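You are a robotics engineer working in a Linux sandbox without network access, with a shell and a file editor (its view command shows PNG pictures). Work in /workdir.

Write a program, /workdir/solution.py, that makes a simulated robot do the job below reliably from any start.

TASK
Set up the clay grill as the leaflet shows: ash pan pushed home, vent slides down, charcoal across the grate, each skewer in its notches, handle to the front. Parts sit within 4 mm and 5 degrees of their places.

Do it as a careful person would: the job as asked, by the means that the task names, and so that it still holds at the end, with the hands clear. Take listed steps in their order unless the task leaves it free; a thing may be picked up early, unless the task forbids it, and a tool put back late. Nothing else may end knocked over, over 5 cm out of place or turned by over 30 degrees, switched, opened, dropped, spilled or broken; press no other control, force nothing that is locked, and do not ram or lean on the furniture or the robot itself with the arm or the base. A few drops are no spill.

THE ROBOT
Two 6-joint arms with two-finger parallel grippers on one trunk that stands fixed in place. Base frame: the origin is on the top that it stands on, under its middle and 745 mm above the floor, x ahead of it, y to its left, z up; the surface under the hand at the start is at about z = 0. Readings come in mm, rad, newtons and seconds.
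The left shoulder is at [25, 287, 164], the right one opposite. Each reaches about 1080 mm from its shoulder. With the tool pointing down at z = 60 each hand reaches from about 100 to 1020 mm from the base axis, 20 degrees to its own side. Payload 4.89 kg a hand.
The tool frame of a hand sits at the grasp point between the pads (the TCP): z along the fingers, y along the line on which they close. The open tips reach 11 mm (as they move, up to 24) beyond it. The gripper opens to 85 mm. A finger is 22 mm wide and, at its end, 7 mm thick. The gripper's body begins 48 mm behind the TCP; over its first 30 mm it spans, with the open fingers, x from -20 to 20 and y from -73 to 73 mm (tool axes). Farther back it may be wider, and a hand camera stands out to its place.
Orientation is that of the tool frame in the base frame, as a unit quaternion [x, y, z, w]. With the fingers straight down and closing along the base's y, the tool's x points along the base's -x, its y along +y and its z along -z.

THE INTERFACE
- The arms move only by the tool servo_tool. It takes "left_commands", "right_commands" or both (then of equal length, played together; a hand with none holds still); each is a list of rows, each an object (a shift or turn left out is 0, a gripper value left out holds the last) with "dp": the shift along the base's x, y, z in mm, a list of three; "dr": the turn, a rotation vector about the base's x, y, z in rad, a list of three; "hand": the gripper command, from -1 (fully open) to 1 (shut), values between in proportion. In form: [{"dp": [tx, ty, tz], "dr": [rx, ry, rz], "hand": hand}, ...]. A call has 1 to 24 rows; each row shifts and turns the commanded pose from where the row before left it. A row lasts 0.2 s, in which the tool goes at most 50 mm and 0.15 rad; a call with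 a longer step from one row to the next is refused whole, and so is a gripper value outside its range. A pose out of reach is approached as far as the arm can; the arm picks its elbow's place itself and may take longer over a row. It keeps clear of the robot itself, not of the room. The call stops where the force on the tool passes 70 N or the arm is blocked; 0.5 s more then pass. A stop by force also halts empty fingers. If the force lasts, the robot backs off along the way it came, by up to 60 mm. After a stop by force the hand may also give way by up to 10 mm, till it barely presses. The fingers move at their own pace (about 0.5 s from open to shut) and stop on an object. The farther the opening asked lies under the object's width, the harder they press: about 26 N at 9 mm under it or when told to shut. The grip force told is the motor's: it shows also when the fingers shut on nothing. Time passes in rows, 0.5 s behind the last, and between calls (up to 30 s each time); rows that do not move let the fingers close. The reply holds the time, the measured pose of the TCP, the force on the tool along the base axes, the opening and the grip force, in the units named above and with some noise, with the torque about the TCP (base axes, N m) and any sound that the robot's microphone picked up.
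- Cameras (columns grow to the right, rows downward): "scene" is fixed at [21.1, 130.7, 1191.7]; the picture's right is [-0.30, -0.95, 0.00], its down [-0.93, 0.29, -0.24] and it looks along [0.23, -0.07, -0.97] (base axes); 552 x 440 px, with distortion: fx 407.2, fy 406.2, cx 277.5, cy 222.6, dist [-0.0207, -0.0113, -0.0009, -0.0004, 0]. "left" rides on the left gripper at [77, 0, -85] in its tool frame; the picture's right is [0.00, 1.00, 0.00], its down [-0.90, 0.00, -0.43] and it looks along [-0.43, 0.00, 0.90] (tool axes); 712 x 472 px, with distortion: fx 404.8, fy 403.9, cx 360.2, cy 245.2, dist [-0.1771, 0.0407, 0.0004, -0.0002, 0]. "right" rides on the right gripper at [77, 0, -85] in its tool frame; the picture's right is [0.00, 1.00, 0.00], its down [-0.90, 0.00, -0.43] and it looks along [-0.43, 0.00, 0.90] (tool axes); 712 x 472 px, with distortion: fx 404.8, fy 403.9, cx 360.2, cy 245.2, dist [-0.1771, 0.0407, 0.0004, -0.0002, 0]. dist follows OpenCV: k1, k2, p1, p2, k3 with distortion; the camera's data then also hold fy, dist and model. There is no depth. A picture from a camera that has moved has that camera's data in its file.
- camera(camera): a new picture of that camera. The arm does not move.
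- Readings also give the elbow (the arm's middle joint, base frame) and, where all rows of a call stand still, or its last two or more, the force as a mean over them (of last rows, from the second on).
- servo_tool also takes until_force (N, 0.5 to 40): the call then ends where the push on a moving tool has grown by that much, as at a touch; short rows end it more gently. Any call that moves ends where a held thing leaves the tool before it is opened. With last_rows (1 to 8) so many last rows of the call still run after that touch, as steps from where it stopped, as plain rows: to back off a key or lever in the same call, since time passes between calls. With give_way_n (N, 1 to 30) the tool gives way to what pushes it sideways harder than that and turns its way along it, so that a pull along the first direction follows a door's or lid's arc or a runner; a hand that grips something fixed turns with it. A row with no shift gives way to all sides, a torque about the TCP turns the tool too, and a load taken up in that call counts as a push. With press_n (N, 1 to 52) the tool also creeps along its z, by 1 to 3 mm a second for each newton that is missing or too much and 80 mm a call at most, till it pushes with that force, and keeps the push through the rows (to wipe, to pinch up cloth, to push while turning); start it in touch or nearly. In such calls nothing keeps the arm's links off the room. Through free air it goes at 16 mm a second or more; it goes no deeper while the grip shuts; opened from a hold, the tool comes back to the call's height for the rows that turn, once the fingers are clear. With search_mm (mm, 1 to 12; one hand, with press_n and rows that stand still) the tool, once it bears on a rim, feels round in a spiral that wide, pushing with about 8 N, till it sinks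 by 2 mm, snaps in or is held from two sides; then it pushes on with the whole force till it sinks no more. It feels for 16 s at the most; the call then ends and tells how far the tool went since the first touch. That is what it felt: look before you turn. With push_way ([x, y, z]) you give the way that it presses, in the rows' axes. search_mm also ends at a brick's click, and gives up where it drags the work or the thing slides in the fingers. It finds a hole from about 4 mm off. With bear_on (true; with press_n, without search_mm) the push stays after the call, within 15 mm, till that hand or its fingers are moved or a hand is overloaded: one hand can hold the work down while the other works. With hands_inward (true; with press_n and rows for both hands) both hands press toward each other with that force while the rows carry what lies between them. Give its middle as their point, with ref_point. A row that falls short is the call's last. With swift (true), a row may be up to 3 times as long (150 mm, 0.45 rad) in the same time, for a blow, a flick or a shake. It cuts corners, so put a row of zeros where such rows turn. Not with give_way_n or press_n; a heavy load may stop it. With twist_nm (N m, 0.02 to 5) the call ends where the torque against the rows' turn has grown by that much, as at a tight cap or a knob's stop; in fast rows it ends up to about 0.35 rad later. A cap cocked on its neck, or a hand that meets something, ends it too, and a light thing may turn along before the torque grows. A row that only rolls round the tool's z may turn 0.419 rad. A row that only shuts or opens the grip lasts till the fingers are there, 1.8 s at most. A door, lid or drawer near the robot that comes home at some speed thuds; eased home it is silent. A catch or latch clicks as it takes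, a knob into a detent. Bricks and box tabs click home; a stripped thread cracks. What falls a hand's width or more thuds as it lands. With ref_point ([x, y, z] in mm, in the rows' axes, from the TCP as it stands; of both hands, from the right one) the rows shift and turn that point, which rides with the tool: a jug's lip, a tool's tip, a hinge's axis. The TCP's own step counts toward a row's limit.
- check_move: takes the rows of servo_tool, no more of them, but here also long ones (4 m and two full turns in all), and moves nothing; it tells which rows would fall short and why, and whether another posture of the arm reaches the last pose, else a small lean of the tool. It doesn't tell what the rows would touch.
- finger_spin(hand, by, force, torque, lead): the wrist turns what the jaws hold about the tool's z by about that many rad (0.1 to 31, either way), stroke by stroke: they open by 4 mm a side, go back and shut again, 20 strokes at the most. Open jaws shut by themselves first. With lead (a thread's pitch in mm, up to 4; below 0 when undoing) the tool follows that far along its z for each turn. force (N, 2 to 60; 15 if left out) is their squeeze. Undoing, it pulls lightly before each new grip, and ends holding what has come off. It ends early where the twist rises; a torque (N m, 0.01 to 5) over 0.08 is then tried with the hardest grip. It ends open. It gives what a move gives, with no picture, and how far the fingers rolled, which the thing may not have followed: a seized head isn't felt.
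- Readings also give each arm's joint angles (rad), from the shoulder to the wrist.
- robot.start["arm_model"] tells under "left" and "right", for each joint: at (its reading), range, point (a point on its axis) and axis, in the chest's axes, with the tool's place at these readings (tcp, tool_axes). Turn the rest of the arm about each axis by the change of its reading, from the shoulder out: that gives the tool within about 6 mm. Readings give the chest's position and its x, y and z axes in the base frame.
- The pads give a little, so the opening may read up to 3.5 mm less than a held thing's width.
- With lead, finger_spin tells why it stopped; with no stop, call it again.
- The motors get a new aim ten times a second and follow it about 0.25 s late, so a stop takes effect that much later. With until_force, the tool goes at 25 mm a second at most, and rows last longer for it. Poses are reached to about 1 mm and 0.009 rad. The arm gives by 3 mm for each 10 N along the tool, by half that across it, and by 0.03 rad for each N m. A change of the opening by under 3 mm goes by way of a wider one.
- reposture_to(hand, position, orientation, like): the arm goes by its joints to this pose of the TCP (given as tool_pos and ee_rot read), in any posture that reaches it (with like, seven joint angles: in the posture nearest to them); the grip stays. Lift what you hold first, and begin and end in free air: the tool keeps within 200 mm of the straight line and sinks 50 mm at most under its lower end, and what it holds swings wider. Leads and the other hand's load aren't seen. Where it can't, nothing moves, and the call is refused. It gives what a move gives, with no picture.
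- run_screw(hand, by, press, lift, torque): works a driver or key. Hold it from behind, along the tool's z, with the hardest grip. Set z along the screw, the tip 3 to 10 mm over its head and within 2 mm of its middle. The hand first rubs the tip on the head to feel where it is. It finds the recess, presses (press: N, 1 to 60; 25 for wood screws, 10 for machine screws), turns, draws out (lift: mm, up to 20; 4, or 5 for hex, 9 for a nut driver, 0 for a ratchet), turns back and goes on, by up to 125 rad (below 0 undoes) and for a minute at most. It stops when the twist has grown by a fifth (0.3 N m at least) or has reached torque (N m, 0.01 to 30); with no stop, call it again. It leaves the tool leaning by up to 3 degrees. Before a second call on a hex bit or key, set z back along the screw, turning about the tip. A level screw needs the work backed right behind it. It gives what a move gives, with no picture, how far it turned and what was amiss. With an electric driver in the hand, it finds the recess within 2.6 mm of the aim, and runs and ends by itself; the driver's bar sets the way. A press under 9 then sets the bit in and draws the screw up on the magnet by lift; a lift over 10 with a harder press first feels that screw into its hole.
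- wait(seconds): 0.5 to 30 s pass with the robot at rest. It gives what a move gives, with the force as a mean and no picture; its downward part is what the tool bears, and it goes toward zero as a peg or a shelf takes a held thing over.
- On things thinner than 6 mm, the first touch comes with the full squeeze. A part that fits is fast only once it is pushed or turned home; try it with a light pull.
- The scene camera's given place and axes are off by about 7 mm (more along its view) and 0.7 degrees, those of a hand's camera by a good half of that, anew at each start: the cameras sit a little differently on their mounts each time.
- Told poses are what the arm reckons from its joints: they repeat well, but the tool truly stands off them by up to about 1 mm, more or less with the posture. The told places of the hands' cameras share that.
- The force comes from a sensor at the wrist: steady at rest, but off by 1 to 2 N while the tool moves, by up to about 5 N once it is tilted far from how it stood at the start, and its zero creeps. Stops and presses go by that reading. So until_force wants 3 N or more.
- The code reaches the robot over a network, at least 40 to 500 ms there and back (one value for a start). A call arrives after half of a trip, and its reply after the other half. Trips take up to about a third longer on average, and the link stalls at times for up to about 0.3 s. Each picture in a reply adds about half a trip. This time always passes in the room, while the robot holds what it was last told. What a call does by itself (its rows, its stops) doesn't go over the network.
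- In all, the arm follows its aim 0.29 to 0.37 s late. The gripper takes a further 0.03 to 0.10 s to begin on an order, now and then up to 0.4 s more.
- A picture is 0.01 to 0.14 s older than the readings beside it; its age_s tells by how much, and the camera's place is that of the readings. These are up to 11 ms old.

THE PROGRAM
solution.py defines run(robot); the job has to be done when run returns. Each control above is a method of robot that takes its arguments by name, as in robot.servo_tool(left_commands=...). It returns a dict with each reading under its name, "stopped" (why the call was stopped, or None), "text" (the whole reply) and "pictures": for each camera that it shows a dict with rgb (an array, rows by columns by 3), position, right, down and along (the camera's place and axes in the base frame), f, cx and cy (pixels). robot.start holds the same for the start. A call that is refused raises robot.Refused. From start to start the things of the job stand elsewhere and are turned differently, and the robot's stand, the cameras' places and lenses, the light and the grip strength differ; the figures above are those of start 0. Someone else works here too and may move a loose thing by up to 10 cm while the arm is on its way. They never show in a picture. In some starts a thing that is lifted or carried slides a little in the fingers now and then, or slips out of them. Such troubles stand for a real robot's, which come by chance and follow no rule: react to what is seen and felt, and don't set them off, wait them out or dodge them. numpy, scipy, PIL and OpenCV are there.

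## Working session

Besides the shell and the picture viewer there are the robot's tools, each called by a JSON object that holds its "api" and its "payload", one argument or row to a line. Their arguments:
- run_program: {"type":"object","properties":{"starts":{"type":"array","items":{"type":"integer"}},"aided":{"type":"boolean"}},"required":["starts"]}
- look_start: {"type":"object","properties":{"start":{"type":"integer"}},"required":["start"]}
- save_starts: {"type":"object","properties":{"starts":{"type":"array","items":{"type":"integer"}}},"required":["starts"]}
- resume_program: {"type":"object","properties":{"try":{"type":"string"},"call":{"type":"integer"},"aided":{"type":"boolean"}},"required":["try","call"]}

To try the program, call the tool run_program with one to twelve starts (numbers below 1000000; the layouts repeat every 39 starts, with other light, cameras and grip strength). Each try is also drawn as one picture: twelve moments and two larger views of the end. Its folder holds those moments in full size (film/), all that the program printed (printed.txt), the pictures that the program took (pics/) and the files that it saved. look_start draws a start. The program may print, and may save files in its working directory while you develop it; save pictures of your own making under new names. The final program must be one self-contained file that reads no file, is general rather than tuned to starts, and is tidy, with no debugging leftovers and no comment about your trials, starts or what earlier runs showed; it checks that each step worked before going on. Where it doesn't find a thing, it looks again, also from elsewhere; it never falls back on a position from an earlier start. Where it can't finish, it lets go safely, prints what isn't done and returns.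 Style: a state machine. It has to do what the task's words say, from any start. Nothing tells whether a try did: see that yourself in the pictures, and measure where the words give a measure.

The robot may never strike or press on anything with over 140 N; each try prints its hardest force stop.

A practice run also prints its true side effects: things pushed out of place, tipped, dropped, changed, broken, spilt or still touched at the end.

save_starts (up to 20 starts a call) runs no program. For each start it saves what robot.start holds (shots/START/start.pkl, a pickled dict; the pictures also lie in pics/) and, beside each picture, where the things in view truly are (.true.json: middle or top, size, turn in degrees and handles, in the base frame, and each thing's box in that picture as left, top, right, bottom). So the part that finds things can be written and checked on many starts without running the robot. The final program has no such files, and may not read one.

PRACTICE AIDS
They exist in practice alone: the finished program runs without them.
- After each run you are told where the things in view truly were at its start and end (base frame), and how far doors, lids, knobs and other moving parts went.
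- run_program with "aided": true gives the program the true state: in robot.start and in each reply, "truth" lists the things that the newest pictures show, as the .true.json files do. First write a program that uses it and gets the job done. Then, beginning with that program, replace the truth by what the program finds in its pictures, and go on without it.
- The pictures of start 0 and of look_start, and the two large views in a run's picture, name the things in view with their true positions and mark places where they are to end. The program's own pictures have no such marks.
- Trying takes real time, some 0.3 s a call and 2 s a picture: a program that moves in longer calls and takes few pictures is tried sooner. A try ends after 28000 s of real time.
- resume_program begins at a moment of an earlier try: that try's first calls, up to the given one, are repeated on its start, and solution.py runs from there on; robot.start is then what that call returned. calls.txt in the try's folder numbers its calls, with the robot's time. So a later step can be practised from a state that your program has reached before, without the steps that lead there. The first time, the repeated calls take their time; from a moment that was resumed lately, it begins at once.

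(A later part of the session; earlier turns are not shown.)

{"api": "run_program", "payload": {
  "starts": [1,4,15,18],
  "aided": true
}}

```text
start 1: the program ran to its end; ended at 289 s after 183 calls; force stops 0; side effects: kg slide0 is still touched; picture: runs/013_start1/film.png
truly, at the start (base frame, mm): clay grill middle [467.0, 40.0, 58.0], turned -95.0 degrees; ash pan middle [300.0, 62.0, 15.0], turned -89.0 degrees; fire grate middle [272.0, 331.0, 11.0], turned -109.0 degrees; charcoal log middle [242.0, -293.0, 18.0], turned 156.0 degrees; charcoal log middle [179.0, 118.0, 18.0], turned -170.0 degrees; charcoal log middle [256.0, -444.0, 18.0], turned 36.0 degrees; vent slide middle [372.0, -150.0, 22.0], turned -76.0 degrees; vent slide middle [505.0, -157.0, 22.0], turned 116.0 degrees; rim frame middle [449.0, 367.0, 13.0], turned 91.0 degrees; notched bar middle [566.0, 341.0, 8.0], turned -91.0 degrees; notched bar middle [672.0, -141.0, 8.0], turned 136.0 degrees; dumpling skewer middle [444.0, -303.0, 18.0], turned -95.0 degrees; leek skewer middle [439.0, -354.0, 16.0], turned -95.0 degrees; meatball skewer middle [449.0, -251.0, 18.0], turned -95.0 degrees; leaflet middle [690.0, 276.0, 133.0], turned -89.0 degrees; square dish middle [446.0, -303.0, 6.0], turned -95.0 degrees
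truly, at the end (base frame, mm): clay grill middle [467.0, 40.0, 58.0], turned -95.0 degrees; ash pan middle [442.0, 42.0, 41.0], turned -95.0 degrees; fire grate middle [272.0, 331.0, 11.0], turned -109.0 degrees; charcoal log middle [242.0, -293.0, 18.0], turned 156.0 degrees; charcoal log middle [179.0, 118.0, 18.0], turned -170.0 degrees; charcoal log middle [256.0, -444.0, 18.0], turned 36.0 degrees; vent slide middle [405.0, 478.0, 432.0], turned -56.0 degrees; vent slide middle [455.0, -101.0, 52.0], turned -95.0 degrees; rim frame middle [449.0, 367.0, 13.0], turned 91.0 degrees; notched bar middle [566.0, 341.0, 8.0], turned -91.0 degrees; notched bar middle [672.0, -141.0, 8.0], turned 136.0 degrees; dumpling skewer middle [444.0, -303.0, 18.0], turned -95.0 degrees; leek skewer middle [439.0, -354.0, 16.0], turned -95.0 degrees; meatball skewer middle [449.0, -251.0, 18.0], turned -95.0 degrees
 not seen in the hand
    fit v[46] vent slide held s=0.52 last=[0.52, 12.23] d=[0.8 0.9 6.7] r=[-0.1  3.9 -2.3] vs truth [ 0.   1.2 -7.7] yaw 2.4 tilt 3.8/0
    fit v[46] vent slide held s=0.56 last=[0.56, 11.79] d=[-1.9  0.8  9.1] r=[-0.7  0.4 -1.4] vs truth [  0.4   2.6 -10. ] yaw 1.5 tilt 0.6/0
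Setback: the vent slide is not seen in the hand
    fit v[47] vent slide held s=0.53 last=[0.53, 11.47] d=[-1.4  0.7  8.4] r=[ 0.2 -0.4 -1.7] vs truth [-1.   1.7 -8.7] yaw 1.5 tilt 0.3/0
    fit v[47] vent slide held s=0.58 last=[0.58, 12.08] d=[-1.7  0.6  9.2] r=[-0.7  1.8 -1.2] vs truth [-0.6  2.8 -9.6] yaw 0.9 tilt 2.1/0
Setback: the vent slide is not seen in the hand
    fit v[48] vent slide held s=0.57 last=[0.57, 11.98] d=[0.5 0.8 7.1] r=[-0.3  4.2 -2. ] vs truth [-0.6  1.3 -7.7] yaw 2.2 tilt 4.4/0
    fit v[48] vent slide held s=0.59 last=[0.59, 11.5] d=[-2.5  0.5  9.9] r=[-0.7  0.9 -0.7] vs truth [ -0.1   3.  -10.5] yaw 0.9 tilt 1.3/0
Setback: the vent slide is not seen in the hand
    fit v[49] vent slide held s=0.55 last=[0.55, 11.98] d=[-0.6  0.6  8.1] r=[-0.2  2.9 -1.4] vs truth [-0.4  2.  -9. ] yaw 1.6 tilt 3.0/0
    fit v[49] vent slide held s=0.00 last=[0.0, 0.0] d=[-29.4   3.3   8.6] r=[-1.3 -4.1  0.6] vs truth [-2.8 28.1 -9.6] yaw -0.3 tilt 4.2/0
Setback: the vent slide is not seen in the hand
    fit v[50] vent slide held s=0.56 last=[0.56, 12.17] d=[-0.7  0.9  7.8] r=[-0.2  0.6 -2.2] vs truth [ 0.2  0.8 -8.5] yaw 1.9 tilt 0.6/1
    fit v[50] vent slide held s=0.57 last=[0.57, 11.77] d=[-1.7  0.8  8.9] r=[-0.6  0.3 -1.7] vs truth [ 0.4  1.6 -9.7] yaw 1.5 tilt 0.2/1
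Setback: the vent slide is not seen in the hand
    fit v[51] vent slide held s=0.52 last=[0.52, 11.41] d=[-0.6  0.6  7.9] r=[ 0.2  1.7 -1.6] vs truth [-1.   1.7 -8.7] yaw 1.8 tilt 1.8/0
    fit v[51] vent slide held s=0.00 last=[0.0, 0.0] d=[ -4.5  -0.4 -26.6] r=[  4.  -12.9   0.7] vs truth [-1.3  0.1 25.1] yaw -0.9 tilt 13.4/0
Setback: the vent slide is not seen in the hand
    fit v[52] vent slide held s=0.58 last=[0.58, 11.94] d=[-1.7  0.8  9. ] r=[-0.8  1.1 -1.4] vs truth [ 0.3  2.7 -9.8] yaw 1.2 tilt 1.1/0
    fit v[52] vent slide held s=0.57 last=[0.57, 11.73] d=[-1.1  0.7  8.7] r=[-0.6  2.8 -1.3] vs truth [ 0.3  2.8 -9.6] yaw 1.1 tilt 2.5/0
Setback: the vent slide is not seen in the hand
Not done: left vent slide, grate, left log, right log, middle log, rim frame, back bar, front bar, dumpling skewer, leek skewer, meatball skewer
calls 183 pics 52 time 289.0 cpu 26.714729688

start 4: the program ran to its end; ended at 702 s after 429 calls; force stops 0; side effects: kg grate is still touched; picture: runs/013_start4/film.png
truly, at the start (base frame, mm): clay grill middle [460.0, 30.0, 58.0], turned -87.0 degrees; ash pan middle [275.0, 78.0, 15.0], turned -80.0 degrees; fire grate middle [213.0, 316.0, 11.0], turned -118.0 degrees; charcoal log middle [122.0, -106.0, 18.0], turned 65.0 degrees; charcoal log middle [297.0, -88.0, 18.0], turned -84.0 degrees; charcoal log middle [207.0, -254.0, 18.0], turned 72.0 degrees; vent slide middle [317.0, -193.0, 22.0], turned -95.0 degrees; vent slide middle [470.0, -188.0, 22.0], turned 113.0 degrees; rim frame middle [458.0, 378.0, 13.0], turned -90.0 degrees; notched bar middle [557.0, 330.0, 8.0], turned -90.0 degrees; notched bar middle [606.0, -159.0, 8.0], turned -68.0 degrees; dumpling skewer middle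 [413.0, -349.0, 18.0], turned -72.0 degrees; leek skewer middle [429.0, -398.0, 16.0], turned -72.0 degrees; meatball skewer middle [397.0, -299.0, 18.0], turned -72.0 degrees; leaflet middle [683.0, 242.0, 133.0], turned -92.0 degrees; square dish middle [415.0, -348.0, 6.0], turned -72.0 degrees
truly, at the end (base frame, mm): clay grill middle [460.0, 30.0, 58.0], turned -87.0 degrees; ash pan middle [434.0, 28.0, 41.0], turned -87.0 degrees; fire grate middle [389.0, 483.0, 437.0], turned -55.0 degrees; charcoal log middle [122.0, -106.0, 18.0], turned 65.0 degrees; charcoal log middle [297.0, -88.0, 18.0], turned -84.0 degrees; vent slide middle [468.0, -111.0, 52.0], turned -87.0 degrees; vent slide middle [454.0, 170.0, 52.0], turned 93.0 degrees; rim frame middle [458.0, 378.0, 13.0], turned -90.0 degrees; notched bar middle [557.0, 330.0, 8.0], turned -90.0 degrees; notched bar middle [606.0, -159.0, 8.0], turned -68.0 degrees; dumpling skewer middle [413.0, -349.0, 18.0], turned -72.0 degrees; leek skewer middle [429.0, -398.0, 16.0], turned -72.0 degrees; meatball skewer middle [397.0, -299.0, 18.0], turned -72.0 degrees
('dish', 415, -346, 108), ('dumpli', 429, -341, -72), ('leek s', 445, -391, -72), ('meatba', 413, -292, -72), ('ash pa', 435, 28, -87), ('vent s', 468, -110, -87), ('vent s', 453, 171, 93), ('grate', 214, 325, 61)] cpu 0.3
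[391 t=643] PLAN grate at [213.7 324.9   0. ] -> grate left lean 20 x [0.  0.9 0.3] open 85 cost 4.0 cpu 0.1
    fit v[87] grate s=0.99 last=[0.99, 453.47] d=[ 0.2 -0.2  0.1] r=[ 0.  0. -0.] vs truth [-0.2 -0.3  0.1] yaw 0.1 tilt 0.0/0
    fit v[87, 88] grate s=0.95 last=[0.88, 360.0] d=[ 0.2 -0.1  0.1] r=[ 0.  0. -0.] vs truth [ 0.1 -0.4  0.2] yaw 0.1 tilt 0.0/0
Setback: the fingers read 70.0 mm on the grate
   found [('grill', 460, 30, -87), ('leafle', 685, 243, -91), ('rim fr', 458, 379, 90), ('log', 207, -252, 72), ('log', 122, -105, 65), ('log', 297, -87, 96), ('notche', 557, 331, 90), ('notche', 606, -156, 112), ('dish', 415, -346, 108), ('dumpli', 429, -341, -72), ('leek s', 445, -391, -72), ('meatba', 413, -292, -72), ('ash pa', 435, 28, -87), ('vent s', 468, -110, -87), ('vent s', 453, 171, 93), ('grate', 214, 326, 61)] cpu 0.3
[405 t=663] PLAN grate at [213.6 325.8   0. ] -> grate left lean 20 x [0.  0.9 0.3] open 85 cost 4.0 cpu 0.1
    fit v[90] grate s=0.99 last=[0.99, 453.44] d=[ 0.5 -0.   0.2] r=[ 0.   0.  -0.1] vs truth [0.2 0.7 0.2] yaw 0.1 tilt 0.0/0
    fit v[90, 91] grate s=0.95 last=[0.9, 359.0] d=[-0.1  0.   0.1] r=[0. 0. 0.] vs truth [0.1 0.8 0.3] yaw 0.1 tilt 0.0/0
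Setback: the fingers read 70.0 mm on the grate
   found [('grill', 460, 30, -87), ('leafle', 685, 243, -91), ('rim fr', 458, 379, 90), ('log', 207, -252, 72), ('log', 122, -105, 65), ('log', 297, -87, 96), ('notche', 557, 331, 90), ('notche', 606, -156, 112), ('dish', 415, -346, 108), ('dumpli', 429, -341, -72), ('leek s', 445, -391, -72), ('meatba', 413, -292, -72), ('ash pa', 435, 28, -87), ('vent s', 468, -110, -87), ('vent s', 453, 171, 93), ('grate', 213, 327, 61)] cpu 0.3
[419 t=682] PLAN grate at [213.1 326.7   0. ] -> grate left lean 20 x [0.  0.9 0.3] open 85 cost 4.0 cpu 0.1
    fit v[93] grate s=0.99 last=[0.99, 453.48] d=[ 0.8 -0.3  0.3] r=[ 0.  0. -0.] vs truth [-0.2  0.4  0.3] yaw 0.1 tilt 0.0/0
    fit v[93, 94] grate s=0.96 last=[0.9, 364.0] d=[ 0.1 -0.1 -0. ] r=[0.  0.  0.1] vs truth [-0.1  0.3  0.3] yaw 0.1 tilt 0.0/0
Setback: the fingers read 70.0 mm on the grate
Not done: grate, left log, right log, middle log, rim frame, back bar, front bar, dumpling skewer, leek skewer, meatball skewer
calls 429 pics 94 time 701.8 cpu 35.370896826

start 15: the program ran to its end; ended at 625 s after 419 calls; force stops 0; side effects: kg grate is still touched; picture: runs/013_start15/film.png
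truly, at the start (base frame, mm): clay grill middle [419.0, 96.0, 58.0], turned -90.0 degrees; ash pan middle [243.0, 118.0, 15.0], turned -84.0 degrees; fire grate middle [245.0, 368.0, 11.0], turned -94.0 degrees; charcoal log middle [256.0, -13.0, 18.0], turned -91.0 degrees; charcoal log middle [150.0, -62.0, 18.0], turned 167.0 degrees; charcoal log middle [197.0, -166.0, 18.0], turned 129.0 degrees; vent slide middle [325.0, -142.0, 22.0], turned -94.0 degrees; vent slide middle [487.0, -116.0, 22.0], turned 100.0 degrees; rim frame middle [402.0, 423.0, 13.0], turned -87.0 degrees; notched bar middle [507.0, 380.0, 8.0], turned -90.0 degrees; notched bar middle [610.0, -102.0, 8.0], turned 69.0 degrees; dumpling skewer middle [395.0, -308.0, 18.0], turned -86.0 degrees; leek skewer middle [399.0, -360.0, 16.0], turned -86.0 degrees; meatball skewer middle [392.0, -256.0, 18.0], turned -86.0 degrees; leaflet middle [642.0, 327.0, 133.0], turned -90.0 degrees; square dish middle [397.0, -308.0, 6.0], turned -86.0 degrees
truly, at the end (base frame, mm): clay grill middle [419.0, 96.0, 58.0], turned -90.0 degrees; ash pan middle [393.0, 95.0, 41.0], turned -90.0 degrees; fire grate middle [386.0, 482.0, 442.0], turned -56.0 degrees; charcoal log middle [256.0, -13.0, 18.0], turned -91.0 degrees; charcoal log middle [150.0, -62.0, 18.0], turned 167.0 degrees; charcoal log middle [197.0, -166.0, 18.0], turned 129.0 degrees; vent slide middle [419.0, -45.0, 52.0], turned -90.0 degrees; vent slide middle [417.0, 237.0, 52.0], turned 91.0 degrees; rim frame middle [402.0, 423.0, 13.0], turned -87.0 degrees; notched bar middle [507.0, 380.0, 8.0], turned -90.0 degrees; notched bar middle [610.0, -102.0, 8.0], turned 69.0 degrees; dumpling skewer middle [395.0, -308.0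, 18.0], turned -86.0 degrees; leek skewer middle [399.0, -360.0, 16.0], turned -86.0 degrees; meatball skewer middle [392.0, -256.0, 18.0], turned -86.0 degrees
e', 610, -102, 69), ('dish', 397, -308, 94), ('dumpli', 411, -307, -86), ('leek s', 415, -359, -86), ('meatba', 408, -255, -86), ('ash pa', 395, 94, -90), ('vent s', 419, -45, -90), ('vent s', 419, 236, 92), ('grate', 245, 369, 85)] cpu 0.3
[381 t=569] PLAN grate at [245.5 369.2   0. ] -> grate left lean 20 x [0.  0.9 0.3] open 85 cost 4.0 cpu 0.7
    fit v[87] grate s=0.99 last=[0.99, 453.39] d=[ 0.4 -0.2  1.1] r=[0. 0. 0.] vs truth [0.9 0.  1.1] yaw -0.3 tilt 0.0/0
    fit v[87, 88] grate s=0.99 last=[0.98, 363.0] d=[ 0.   0.  -0.1] r=[ 0.  0. -0.] vs truth [0.9 0.  1. ] yaw -0.3 tilt 0.0/0
Setback: the fingers read 69.8 mm on the grate
   found [('grill', 419, 95, -90), ('leafle', 645, 331, -91), ('rim fr', 402, 423, 93), ('log', 149, -62, 167), ('log', 196, -165, 130), ('log', 255, -13, 89), ('notche', 507, 380, 90), ('notche', 610, -102, 69), ('dish', 397, -308, 94), ('dumpli', 411, -307, -86), ('leek s', 415, -359, -86), ('meatba', 408, -255, -86), ('ash pa', 395, 94, -90), ('vent s', 419, -45, -90), ('vent s', 419, 236, 92), ('grate', 246, 369, 85)] cpu 0.3
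[395 t=587] PLAN grate at [245.6 369.4   0. ] -> grate left lean 20 x [0.  0.9 0.3] open 85 cost 4.0 cpu 0.7
    fit v[90] grate s=0.99 last=[0.99, 453.4] d=[0.3 0.2 0.8] r=[ 0.   0.  -0.1] vs truth [0.8 0.6 0.8] yaw -0.3 tilt 0.0/0
    fit v[90, 91] grate s=0.97 last=[0.94, 364.0] d=[-0.1 -0.   0.2] r=[0. 0. 0.] vs truth [0.8 0.6 0.9] yaw -0.3 tilt 0.0/0
Setback: the fingers read 69.8 mm on the grate
   found [('grill', 419, 95, -90), ('leafle', 645, 331, -91), ('rim fr', 402, 423, 93), ('log', 149, -62, 167), ('log', 196, -165, 130), ('log', 255, -13, 89), ('notche', 507, 380, 90), ('notche', 610, -102, 69), ('dish', 397, -308, 94), ('dumpli', 411, -307, -86), ('leek s', 415, -359, -86), ('meatba', 408, -255, -86), ('ash pa', 395, 94, -90), ('vent s', 419, -45, -90), ('vent s', 419, 236, 92), ('grate', 245, 369, 85)] cpu 0.3
[409 t=606] PLAN grate at [245.3 369.4   0. ] -> grate left lean 20 x [0.  0.9 0.3] open 85 cost 4.0 cpu 0.6
    fit v[93] grate s=0.99 last=[0.99, 453.33] d=[0.6 0.1 1. ] r=[0. 0. 0.] vs truth [0.9 0.5 1. ] yaw -0.4 tilt 0.0/0
    fit v[93, 94] grate s=0.99 last=[0.97, 366.0] d=[-0.1 -0.   0. ] r=[ 0.   0.  -0.1] vs truth [0.8 0.5 1. ] yaw -0.4 tilt 0.0/0
Setback: the fingers read 69.8 mm on the grate
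Not done: grate, left log, right log, middle log, rim frame, back bar, front bar, dumpling skewer, leek skewer, meatball skewer
calls 419 pics 94 time 624.9 cpu 51.414478852

start 18: the program ran to its end; ended at 1566 s after 802 calls; force stops 0; side effects: none; picture: runs/013_start18/film.png
truly, at the start (base frame, mm): clay grill middle [503.0, 34.0, 58.0], turned -96.0 degrees; ash pan middle [268.0, 47.0, 15.0], turned -107.0 degrees; fire grate middle [215.0, 311.0, 11.0], turned -85.0 degrees; charcoal log middle [349.0, -111.0, 18.0], turned -56.0 degrees; charcoal log middle [90.0, -59.0, 18.0], turned 17.0 degrees; charcoal log middle [245.0, -339.0, 18.0], turned 171.0 degrees; vent slide middle [252.0, -93.0, 22.0], turned -99.0 degrees; vent slide middle [442.0, -172.0, 22.0], turned 103.0 degrees; rim frame middle [399.0, 327.0, 13.0], turned -84.0 degrees; notched bar middle [564.0, 356.0, 8.0], turned -84.0 degrees; notched bar middle [720.0, -314.0, 8.0], turned 101.0 degrees; dumpling skewer middle [468.0, -354.0, 18.0], turned 76.0 degrees; leek skewer middle [437.0, -399.0, 16.0], turned -104.0 degrees; meatball skewer middle [462.0, -298.0, 18.0], turned -104.0 degrees; leaflet middle [699.0, 280.0, 133.0], turned -90.0 degrees; square dish middle [451.0, -349.0, 6.0], turned -104.0 degrees
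truly, at the end (base frame, mm): clay grill middle [503.0, 34.0, 58.0], turned -96.0 degrees; ash pan middle [268.0, 47.0, 15.0], turned -107.0 degrees; fire grate middle [215.0, 311.0, 11.0], turned -85.0 degrees; charcoal log middle [349.0, -111.0, 18.0], turned -56.0 degrees; charcoal log middle [90.0, -59.0, 18.0], turned 17.0 degrees; charcoal log middle [245.0, -339.0, 18.0], turned 171.0 degrees; vent slide middle [442.0, -172.0, 22.0], turned 103.0 degrees; rim frame middle [399.0, 327.0, 13.0], turned -84.0 degrees; notched bar middle [564.0, 356.0, 8.0], turned -84.0 degrees; notched bar middle [720.0, -314.0, 8.0], turned 101.0 degrees; dumpling skewer middle [468.0, -354.0, 18.0], turned 76.0 degrees; leek skewer middle [437.0, -399.0, 16.0], turned -104.0 degrees; meatball skewer middle [462.0, -298.0, 18.0], turned -104.0 degrees
Setback: the grill is not where it was seen
Setback: the grill is not where it was seen
Setback: the grill is not where it was seen
Setback: the grill is not where it was seen
Setback: the grill is not where it was seen
Setback: the grill is not where it was seen
Setback: the grill is not where it was seen
Setback: the grill is not where it was seen
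Setback: the grill is not where it was seen
Setback: the grill is not where it was seen
Setback: the grill is not where it was seen
Setback: the grill is not where it was seen
Setback: the grill is not where it was seen
Setback: the grill is not where it was seen
Setback: the grill is not where it was seen
Setback: the grill is not where it was seen
Setback: the grill is not where it was seen
Setback: the grill is not where it was seen
Setback: the grill is not where it was seen
Setback: the grill is not where it was seen
Setback: the grill is not where it was seen
Setback: the grill is not where it was seen
Setback: the grill is not where it was seen
Setback: the grill is not where it was seen
Setback: the grill is not where it was seen
Not done: ash pan, right vent slide, left vent slide, grate, left log, right log, middle log, rim frame, back bar, front bar, dumpling skewer, leek skewer, meatball skewer
calls 802 pics 350 time 1566.2 cpu 79.97231232
```

```bash
cd /workdir && wc -l dev/src/*.py dev/debug.py && cat dev/build.sh
```

```text
  190 dev/src/10_geometry.py
  177 dev/src/20_shapes.py
  144 dev/src/30_arm.py
  160 dev/src/40_hand.py
  350 dev/src/50_vision.py
  131 dev/src/60_workshop.py
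  265 dev/src/62_plan.py
  295 dev/src/70_job.py
   59 dev/debug.py
 1771 total
#!/bin/bash
# usage: build.sh [extra files]  -> solution.py (and dev/sol.py for offline import)
cd /workdir
cat dev/src/*.py > dev/sol.py
cat dev/src/*.py "$@" > solution.py
python3 -m py_compile solution.py
```

```bash
cd /workdir && cat dev/src/10_geometry.py dev/src/20_shapes.py
```

```text
"""Sets up the clay grill as its leaflet shows.

The hand cameras survey the table, and each part is found by fitting its outline to the
pictures. A state machine then takes the leaflet's steps in order. For each part it plans a
grip that clears the room, looks again, grips, measures the part in the hand, seats it by
touch and checks the result. Lengths are in mm, angles in rad and poses are 4 x 4 matrices.
"""
import itertools
import math
from collections import Counter, namedtuple

import cv2
import numpy as np
from scipy.linalg import block_diag
from scipy.ndimage import maximum_filter1d, uniform_filter1d
from scipy.spatial.transform import Rotation

# ------------------------------------------------------------------------------- geometry

X, Y, Z = np.eye(3)
DEG = math.pi / 180


def shift(x=0.0, y=0.0, z=0.0):
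    pose = np.eye(4)
    pose[:3, 3] = x, y, z
    return pose


def turn(axis, angle):
    pose = np.eye(4)
    pose[:3, :3] = cv2.Rodrigues(np.asarray(axis, float) * angle)[0]
    return pose


def standing(x, y, yaw, z=0.0):
    return shift(x, y, z) @ turn(Z, yaw)


def nudge(step):
    """The pose for a step of three shifts and a rotation vector."""
    return shift(*step[:3]) @ turn(step[3:6], 1.0)


def inverse(pose):
    back = np.eye(4)
    back[:3, :3] = pose[:3, :3].T
    back[:3, 3] = -pose[:3, :3].T @ pose[:3, 3]
    return back


def moved(pose, points):
    return np.asarray(points, float) @ pose[:3, :3].T + pose[:3, 3]


def yaw_of(pose):
    return math.atan2(pose[1, 0], pose[0, 0])


def wrapped(angle):
    return (angle + math.pi) % (2 * math.pi) - math.pi


def difference(start, end):
    """The shift and the rotation vector that lead from one pose to another, in base axes."""
    spin = Rotation.from_matrix(end[:3, :3] @ start[:3, :3].T).as_rotvec()
    return end[:3, 3] - start[:3, 3], spin


def apart(first, second):
    """The distance and the angle between two poses."""
    return tuple(float(np.linalg.norm(part)) for part in difference(first, second))


def between(start, end, share):
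    step, spin = difference(start, end)
    pose = turn(spin, share) @ start
    pose[:3, 3] = start[:3, 3] + share * step
    return pose


def unit(vectors):
    return vectors / np.maximum(np.linalg.norm(vectors, axis=-1, keepdims=True), 1e-9)


def beads(start, end, radius, count):
    """Balls (x, y, z, radius) strung evenly along a line."""
    share = np.linspace(0, 1, count)[:, None]
    return np.c_[(1 - share) * start + share * end, np.full(count, float(radius))]


def moved_balls(pose, balls):
    return np.c_[moved(pose, balls[:, :3]), balls[:, 3]]


def ball_gap(first, second):
    """The least distance between two sets of balls."""
    a, b = first[:, :3], second[:, :3]
    square = (a * a).sum(1)[:, None] + (b * b).sum(1) - 2 * a @ b.T
    return float((np.sqrt(square.clip(0)) - first[:, 3:] - second[:, 3]).min())


class Solid:
    """A union of boxes, each a pose and three half sizes."""

    def __init__(self, poses=(), halves=()):
        self.poses = np.array(poses, float).reshape(-1, 4, 4)
        self.halves = np.array(halves, float).reshape(-1, 3)

    def __add__(self, other):
        return Solid(np.r_[self.poses, other.poses], np.r_[self.halves, other.halves])

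    def at(self, pose):
        return Solid(pose @ self.poses, self.halves)

    def grown(self, margin):
        return Solid(self.poses, self.halves + margin)

    def distances(self, points):
        """From each box to each point; below zero inside."""
        local = (points - self.poses[:, None, :3, 3]) @ self.poses[:, :3, :3]
        over = np.abs(local) - self.halves[:, None]
        return np.sqrt((over.clip(0) ** 2).sum(2)) + over.max(2).clip(None, 0)

    def distance(self, points):
        return self.distances(points).min(0, initial=np.inf)

    def gap(self, balls, enough=40.0):
        """The least distance to a set of balls, as far as it is under what is enough."""
        low, high = (balls[:, :3] - balls[:, 3:]).min(0), (balls[:, :3] + balls[:, 3:]).max(0)
        extent = (np.abs(self.poses[:, :3, :3]) @ self.halves[:, :, None])[:, :, 0] + enough
        near = ((self.poses[:, :3, 3] + extent > low) & (self.poses[:, :3, 3] - extent < high)).all(1)
        gaps = Solid(self.poses[near], self.halves[near]).distance(balls[:, :3]) - balls[:, 3]
        return float(gaps.min(initial=enough))

    def crossed(self, eye, points, length=1.0):
        """Which lines from the eye to the points, times a length, pass through a box."""
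        rays = (points - eye).T
        hit = np.zeros(len(points), bool)
        for pose, half in zip(self.poses, self.halves):
            origin = (eye - pose[:3, 3]) @ pose[:3, :3]
            scale = 1 / (pose[:3, :3].T @ rays + 1e-9)
            first, second = (-half - origin)[:, None] * scale, (half - origin)[:, None] * scale
            enter = np.minimum(first, second).max(0).clip(0)
            hit |= enter < np.maximum(first, second).min(0).clip(None, length)
        return hit

    def skin(self, spacing):
        """Points all over the outside."""
        points = []
        for pose, half in zip(self.poses, self.halves):
            ticks = [np.linspace(-h, h, math.ceil(2 * h / spacing) + 1) for h in half]
            points.append(moved(pose, list(itertools.product(*ticks))))
        points = np.vstack(points)
        return points[self.distance(points) > -0.1]

    def edges(self):
        """The twelve edges of every box, as pairs of end points."""
        corners = np.array(list(itertools.product((-1, 1), repeat=3)))
        pairs = [(i, i + bit) for i in range(8) for bit in (1, 2, 4) if not i & bit]
        return [moved(pose, corners[list(pair)] * half)
                for pose, half in zip(self.poses, self.halves) for pair in pairs]


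def box(x, y, z):
    """A box from its three ranges; a single number stands for a range about zero."""
    spans = np.array([(-s, s) if np.isscalar(s) else sorted(s) for s in (x, y, z)], float)
    return Solid([shift(*spans.mean(1))], [(spans[:, 1] - spans[:, 0]) / 2])


def union(solids):
    return sum(solids, Solid())


def doubled(solid):
    """A solid together with its copy half a turn about z."""
    return solid + solid.at(turn(Z, math.pi))


def beam(start, end, half_width, half_depth=None, across=X):
    """A box laid along a line."""
    start, end = np.asarray(start, float), np.asarray(end, float)
    along = unit(end - start)
    side = np.cross(along, across)
    side = unit(side if np.linalg.norm(side) > 0.1 else np.cross(along, Y))
    pose = shift(*(start + end) / 2)
    pose[:3, :3] = np.c_[np.cross(side, along), side, along]
    return Solid([pose], [(half_width, half_depth or half_width, np.linalg.norm(end - start) / 2)])




# --------------------------------------------------------------------------- the things' shapes

# Ranges of brightness, redness and greenness, as logarithms and against the table's wood.
TINTS = {
    "white": ((0.45, 9), (-0.8, -0.35), (-0.15, 0.1)),
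    "paper": ((-0.2, 0.8), (-0.7, -0.3), (-0.15, 0.1)),
    "steel": ((-0.3, 0.8), (-0.8, -0.42), (-0.15, 0.1)),
    "iron": ((-0.7, -0.05), (-0.8, -0.33), (-0.15, 0.1)),
    "black": ((-9, -0.55), (-1.0, -0.22), (-0.2, 0.1)),
    "blue": ((-0.8, 0.5), (-9, -0.85), (-0.2, 0.1)),
    "green": ((-0.3, 9), (-0.6, 0.0), (0.19, 9)),
    "brown": ((-0.7, 0.3), (0.19, 9), (-0.3, 0.0)),
    "red": ((-9, 9), (0.1, 9), (-9, -0.2)),
    "wood": ((-0.55, 0.4), (-0.15, 0.15), (-0.08, 0.08)),
}
TINT_BLUR = np.array([0.2, 0.15, 0.08])


def loop(points):
    return list(zip(points, points[1:] + points[:1]))


def tops(solid):
    """The edges round the top faces of a solid's boxes."""
    return [edge for i, edge in enumerate(solid.edges()) if i % 12 in (3, 4, 7, 10)]


def marks(edges, spacing, weight=1.0, radius=0.0, outline_only=False):
    """Rows of point, direction, length stood for, weight, signed radius and the outline flag."""
    rows = []
    for start, end in np.array(edges, float).reshape(-1, 2, 3):
        length = np.linalg.norm(end - start)
        count = max(1, round(length / spacing) - 1)
        rows += [[*(start + (end - start) * (i + 1) / (count + 1)), *unit(end - start),
                  length / (count + 1), weight, radius, outline_only] for i in range(count)]
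    return np.array(rows).reshape(-1, 10)


def rod_marks(start, end, radius, spacing):
    return np.vstack([marks([(start, end)], spacing, radius=side * radius) for side in (-1, 1)])


def ball_marks(centre, radius):
    return np.array([[*centre, math.sin(a), math.cos(a), 0, 3, 1, side * radius, False]
                     for a in np.linspace(-1, 1, 9) for side in (-1, 1)])


class Shape:
    """A kind of thing: its bulk, the edges that pictures show of it and its look from above.

    The look is a height, the size of a chart's cell and a list of patches: tint, weight, boxes.
    """

    def __init__(self, name, solid, look, creases=(), outline=1.0, spacing=4.0, extra=(),
                 height=0.0, symmetry=1, sure=0.75):
        self.name, self.solid, self.look, self.height = name, solid, look, height
        self.sure = sure
        self.turns = [turn(Z, 2 * math.pi * i / symmetry) for i in range(symmetry)]
        rows = [marks(creases, spacing), *extra]
        if outline:
            rows.append(marks(solid.edges(), spacing, outline, outline_only=True))
        self.marks = np.vstack(rows)
        self.core = solid.grown(-0.4)
        points = solid.skin(11.0)
        self.balls = np.c_[points, np.zeros(len(points))]
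        self.radius = np.linalg.norm(points[:, :2], axis=1).max()

    def edges_seen(self, eye):
        """The rows of the marks that an eye sees, with round things brought to their outline."""
        rows = self.marks.copy()
        aside = unit(np.cross(rows[:, 3:6], rows[:, :3] - eye))
        rows[:, :3] += rows[:, 8:9] * aside
        keep = (rows[:, 8] != 0) | ~self.core.crossed(eye, rows[:, :3])
        unsure = keep & (rows[:, 9] > 0)
        left, right = (self.solid.crossed(eye, rows[unsure, :3] + side * aside[unsure], 9.0)
                       for side in (-0.3, 0.3))
        keep[unsure] = left != right
        return rows[keep]


def ring(outer_x, outer_y, inner_x, inner_y, z):
    return doubled(box(outer_x, (inner_y, outer_y), z) + box((inner_x, outer_x), inner_y, z))


def make_grill():
    walls = ring(125, 67.5, 107, 49.5, (12, 115))
    inside = box(107, 49.5, (12, 28)) + doubled(box((77, 107), 49.5, (28, 60)))
    rails = doubled(union(box((125, 133), y, (26.5, top)) for y, top in ((20, 30), ((20, 30), 70), ((-30, -20), 70))))
    rim = tops(box(125, 67.5, (0, 115)) + box(106.6, 49.3, (0, 114)))
    look = 115, 4, [("white", 0.7, ring(125, 67.5, 107, 49.5, 1)), ("black", 0.3, box(100, 42, 1))]
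    return Shape("grill", walls + inside + rails, look, rim, outline=0, symmetry=2)


def make_leaflet():
    foot, top, back = (0, -96.5, 0), (0, 96.5, 265), (0, 96.5, 0)
    solid = beam(foot, top, 210, 1) + beam(foot, back, 210, 1) + beam(top, back, 210, 1)
    corners, beside = (box(x, (-96.5, -60), 1) + box(-x, (-96.5, -60), 1)
                       for x in np.array([(170, 210), (220, 250)]))
    look = 12, 5, [("paper", 0.6, box(210, (-96.5, -70), 1)), ("paper", 0.3, corners),
                   ("wood", 0.4, box(210, (-118, -104), 1)), ("wood", 0.3, beside)]
    return Shape("leaflet", solid, look, outline=0)


def make_dish():
    solid = box(80, 90, (0, 5)) + ring(82.5, 92.5, 77, 87, (0, 11))
    sides = [edge for sign in (-1, 1) for edge in (((82.5 * sign, -78, 10), (82.5 * sign, 78, 10)),
                                                  ((-68, 92.5 * sign, 10), (68, 92.5 * sign, 10)))]
    return Shape("dish", solid, (8, 4, [("blue", 1, box(80, 90, 1))]), sides, outline=0, symmetry=2)


def make_pan():
    tray, front = box(75, (-43, 72), (0, 16)), box(80, (-45.8, -42.8), (0, 30))
    tab = box(3.8, (-71.7, -45.8), (5, 27))
    walls = [box((72, 75), (-43, 72), (0, 16)), box((-75, -72), (-43, 72), (0, 16)),
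             box(75, (69, 72), (0, 16)), box(75, (-43, 72), (0, 3))]
    rim = loop([(-75, -43, 16), (-75, 72, 16), (75, 72, 16), (75, -43, 16)])[:3]
    look = 16, 3, [("steel", 0.85, tray), ("black", 0.15, tab)]
    return Shape("ash pan", union(walls) + front + tab, look, rim + tops(front), outline=0.4, spacing=3)


def make_slide():
    plate, tab = box((-15, -12), 25, (0, 44)), box((-12, 15), 5, (9, 33))
    look = 36, 1.5, [("steel", 1, tab + box((-15.5, -11.5), 25, 1))]
    return Shape("vent slide", plate + tab, look, tops(plate + tab), outline=0.35, spacing=2)


def make_grate():
    plate, ribs = box(105, 48, (0, 6)), doubled(box((35, 38.5), 24.5, (6, 22)))
    slots = union(box((x - 2.6, x + 2.6), 33.5, (0, 6)) for x in (-88, -66, -44, -16, 0, 16, 44, 66, 88))
    return Shape("grate", plate + ribs, (6, 3, [("iron", 1, plate)]), tops(slots), symmetry=2)


def make_log():
    solid = union(box(10.3, 42, 17.8).at(turn(Y, i * math.pi / 3)) for i in range(3))
    return Shape("log", solid, (20, 3, [("black", 1, box(20, 42, 1))]), spacing=3, height=17.8, symmetry=2)


def make_frame():
    plate = ring(129, 71.5, 107, 49.5, (12, 15))
    skirt = ring(129, 71.5, 126.5, 69, (0, 12))
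    pockets = union(box((108, 127), (y - 9.6, y + 9.6), (15, 25)) for y in (-55, 55))
    look = 12, 3, [("black", 1, plate)]
    return Shape("rim frame", plate + skirt + doubled(pockets), look, symmetry=2)


def make_bar():
    ticks = -123, -72.7, -59.3, -6.7, 6.7, 59.3, 72.7, 123
    teeth = union(box(ticks[i:i + 2], 6, (9, 16)) for i in range(0, 8, 2))
    look = 16, 2, [("steel", 1, box(123, 6, 1))]
    return Shape("notched bar", box(123, 6, (0, 9)) + teeth, look, tops(teeth), outline=0.3,
                 spacing=2.5, symmetry=2)


def make_skewer(name, tint, radius, beaded):
    food = box(radius, 39, radius)
    rows = [rod_marks((0, -105, 0), (0, -41, 0), 2, 3), rod_marks((0, 41, 0), (0, 64, 0), 2, 3),
            marks([((-2, -105, 0), (2, -105, 0))], 1)]
    if beaded:
        rows += [ball_marks((0, y, 0), radius) for y in (-26, 0, 26)]
        plan = union(box(*sizes, 1).at(shift(y=y)) for y in (-26, 0, 26) for sizes in ((12, 6), (7, 12)))
    else:
        ends = [((-7, y, 7), (7, y, 7)) for y in (-39, 39)]
        rows += [rod_marks((0, -39, 0), (0, 39, 0), radius, 3), marks(ends, 2)]
        plan = food
    solid = food.grown([-1, 0, -1]) + box(2, (-105, 72), 2)
    return Shape(name + " skewer", solid, (radius + 4, 2, [(tint, 1, plan)]), outline=0, extra=rows,
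                 height=radius)


GRILL, LEAFLET, DISH, PAN, SLIDE = make_grill(), make_leaflet(), make_dish(), make_pan(), make_slide()
GRATE, LOG, FRAME, BAR = make_grate(), make_log(), make_frame(), make_bar()
DUMPLING = make_skewer("dumpling", "white", 13, True)
LEEK = make_skewer("leek", "green", 11, False)
MEATBALL = make_skewer("meatball", "brown", 13, True)
SKEWERS = DUMPLING, LEEK, MEATBALL
```

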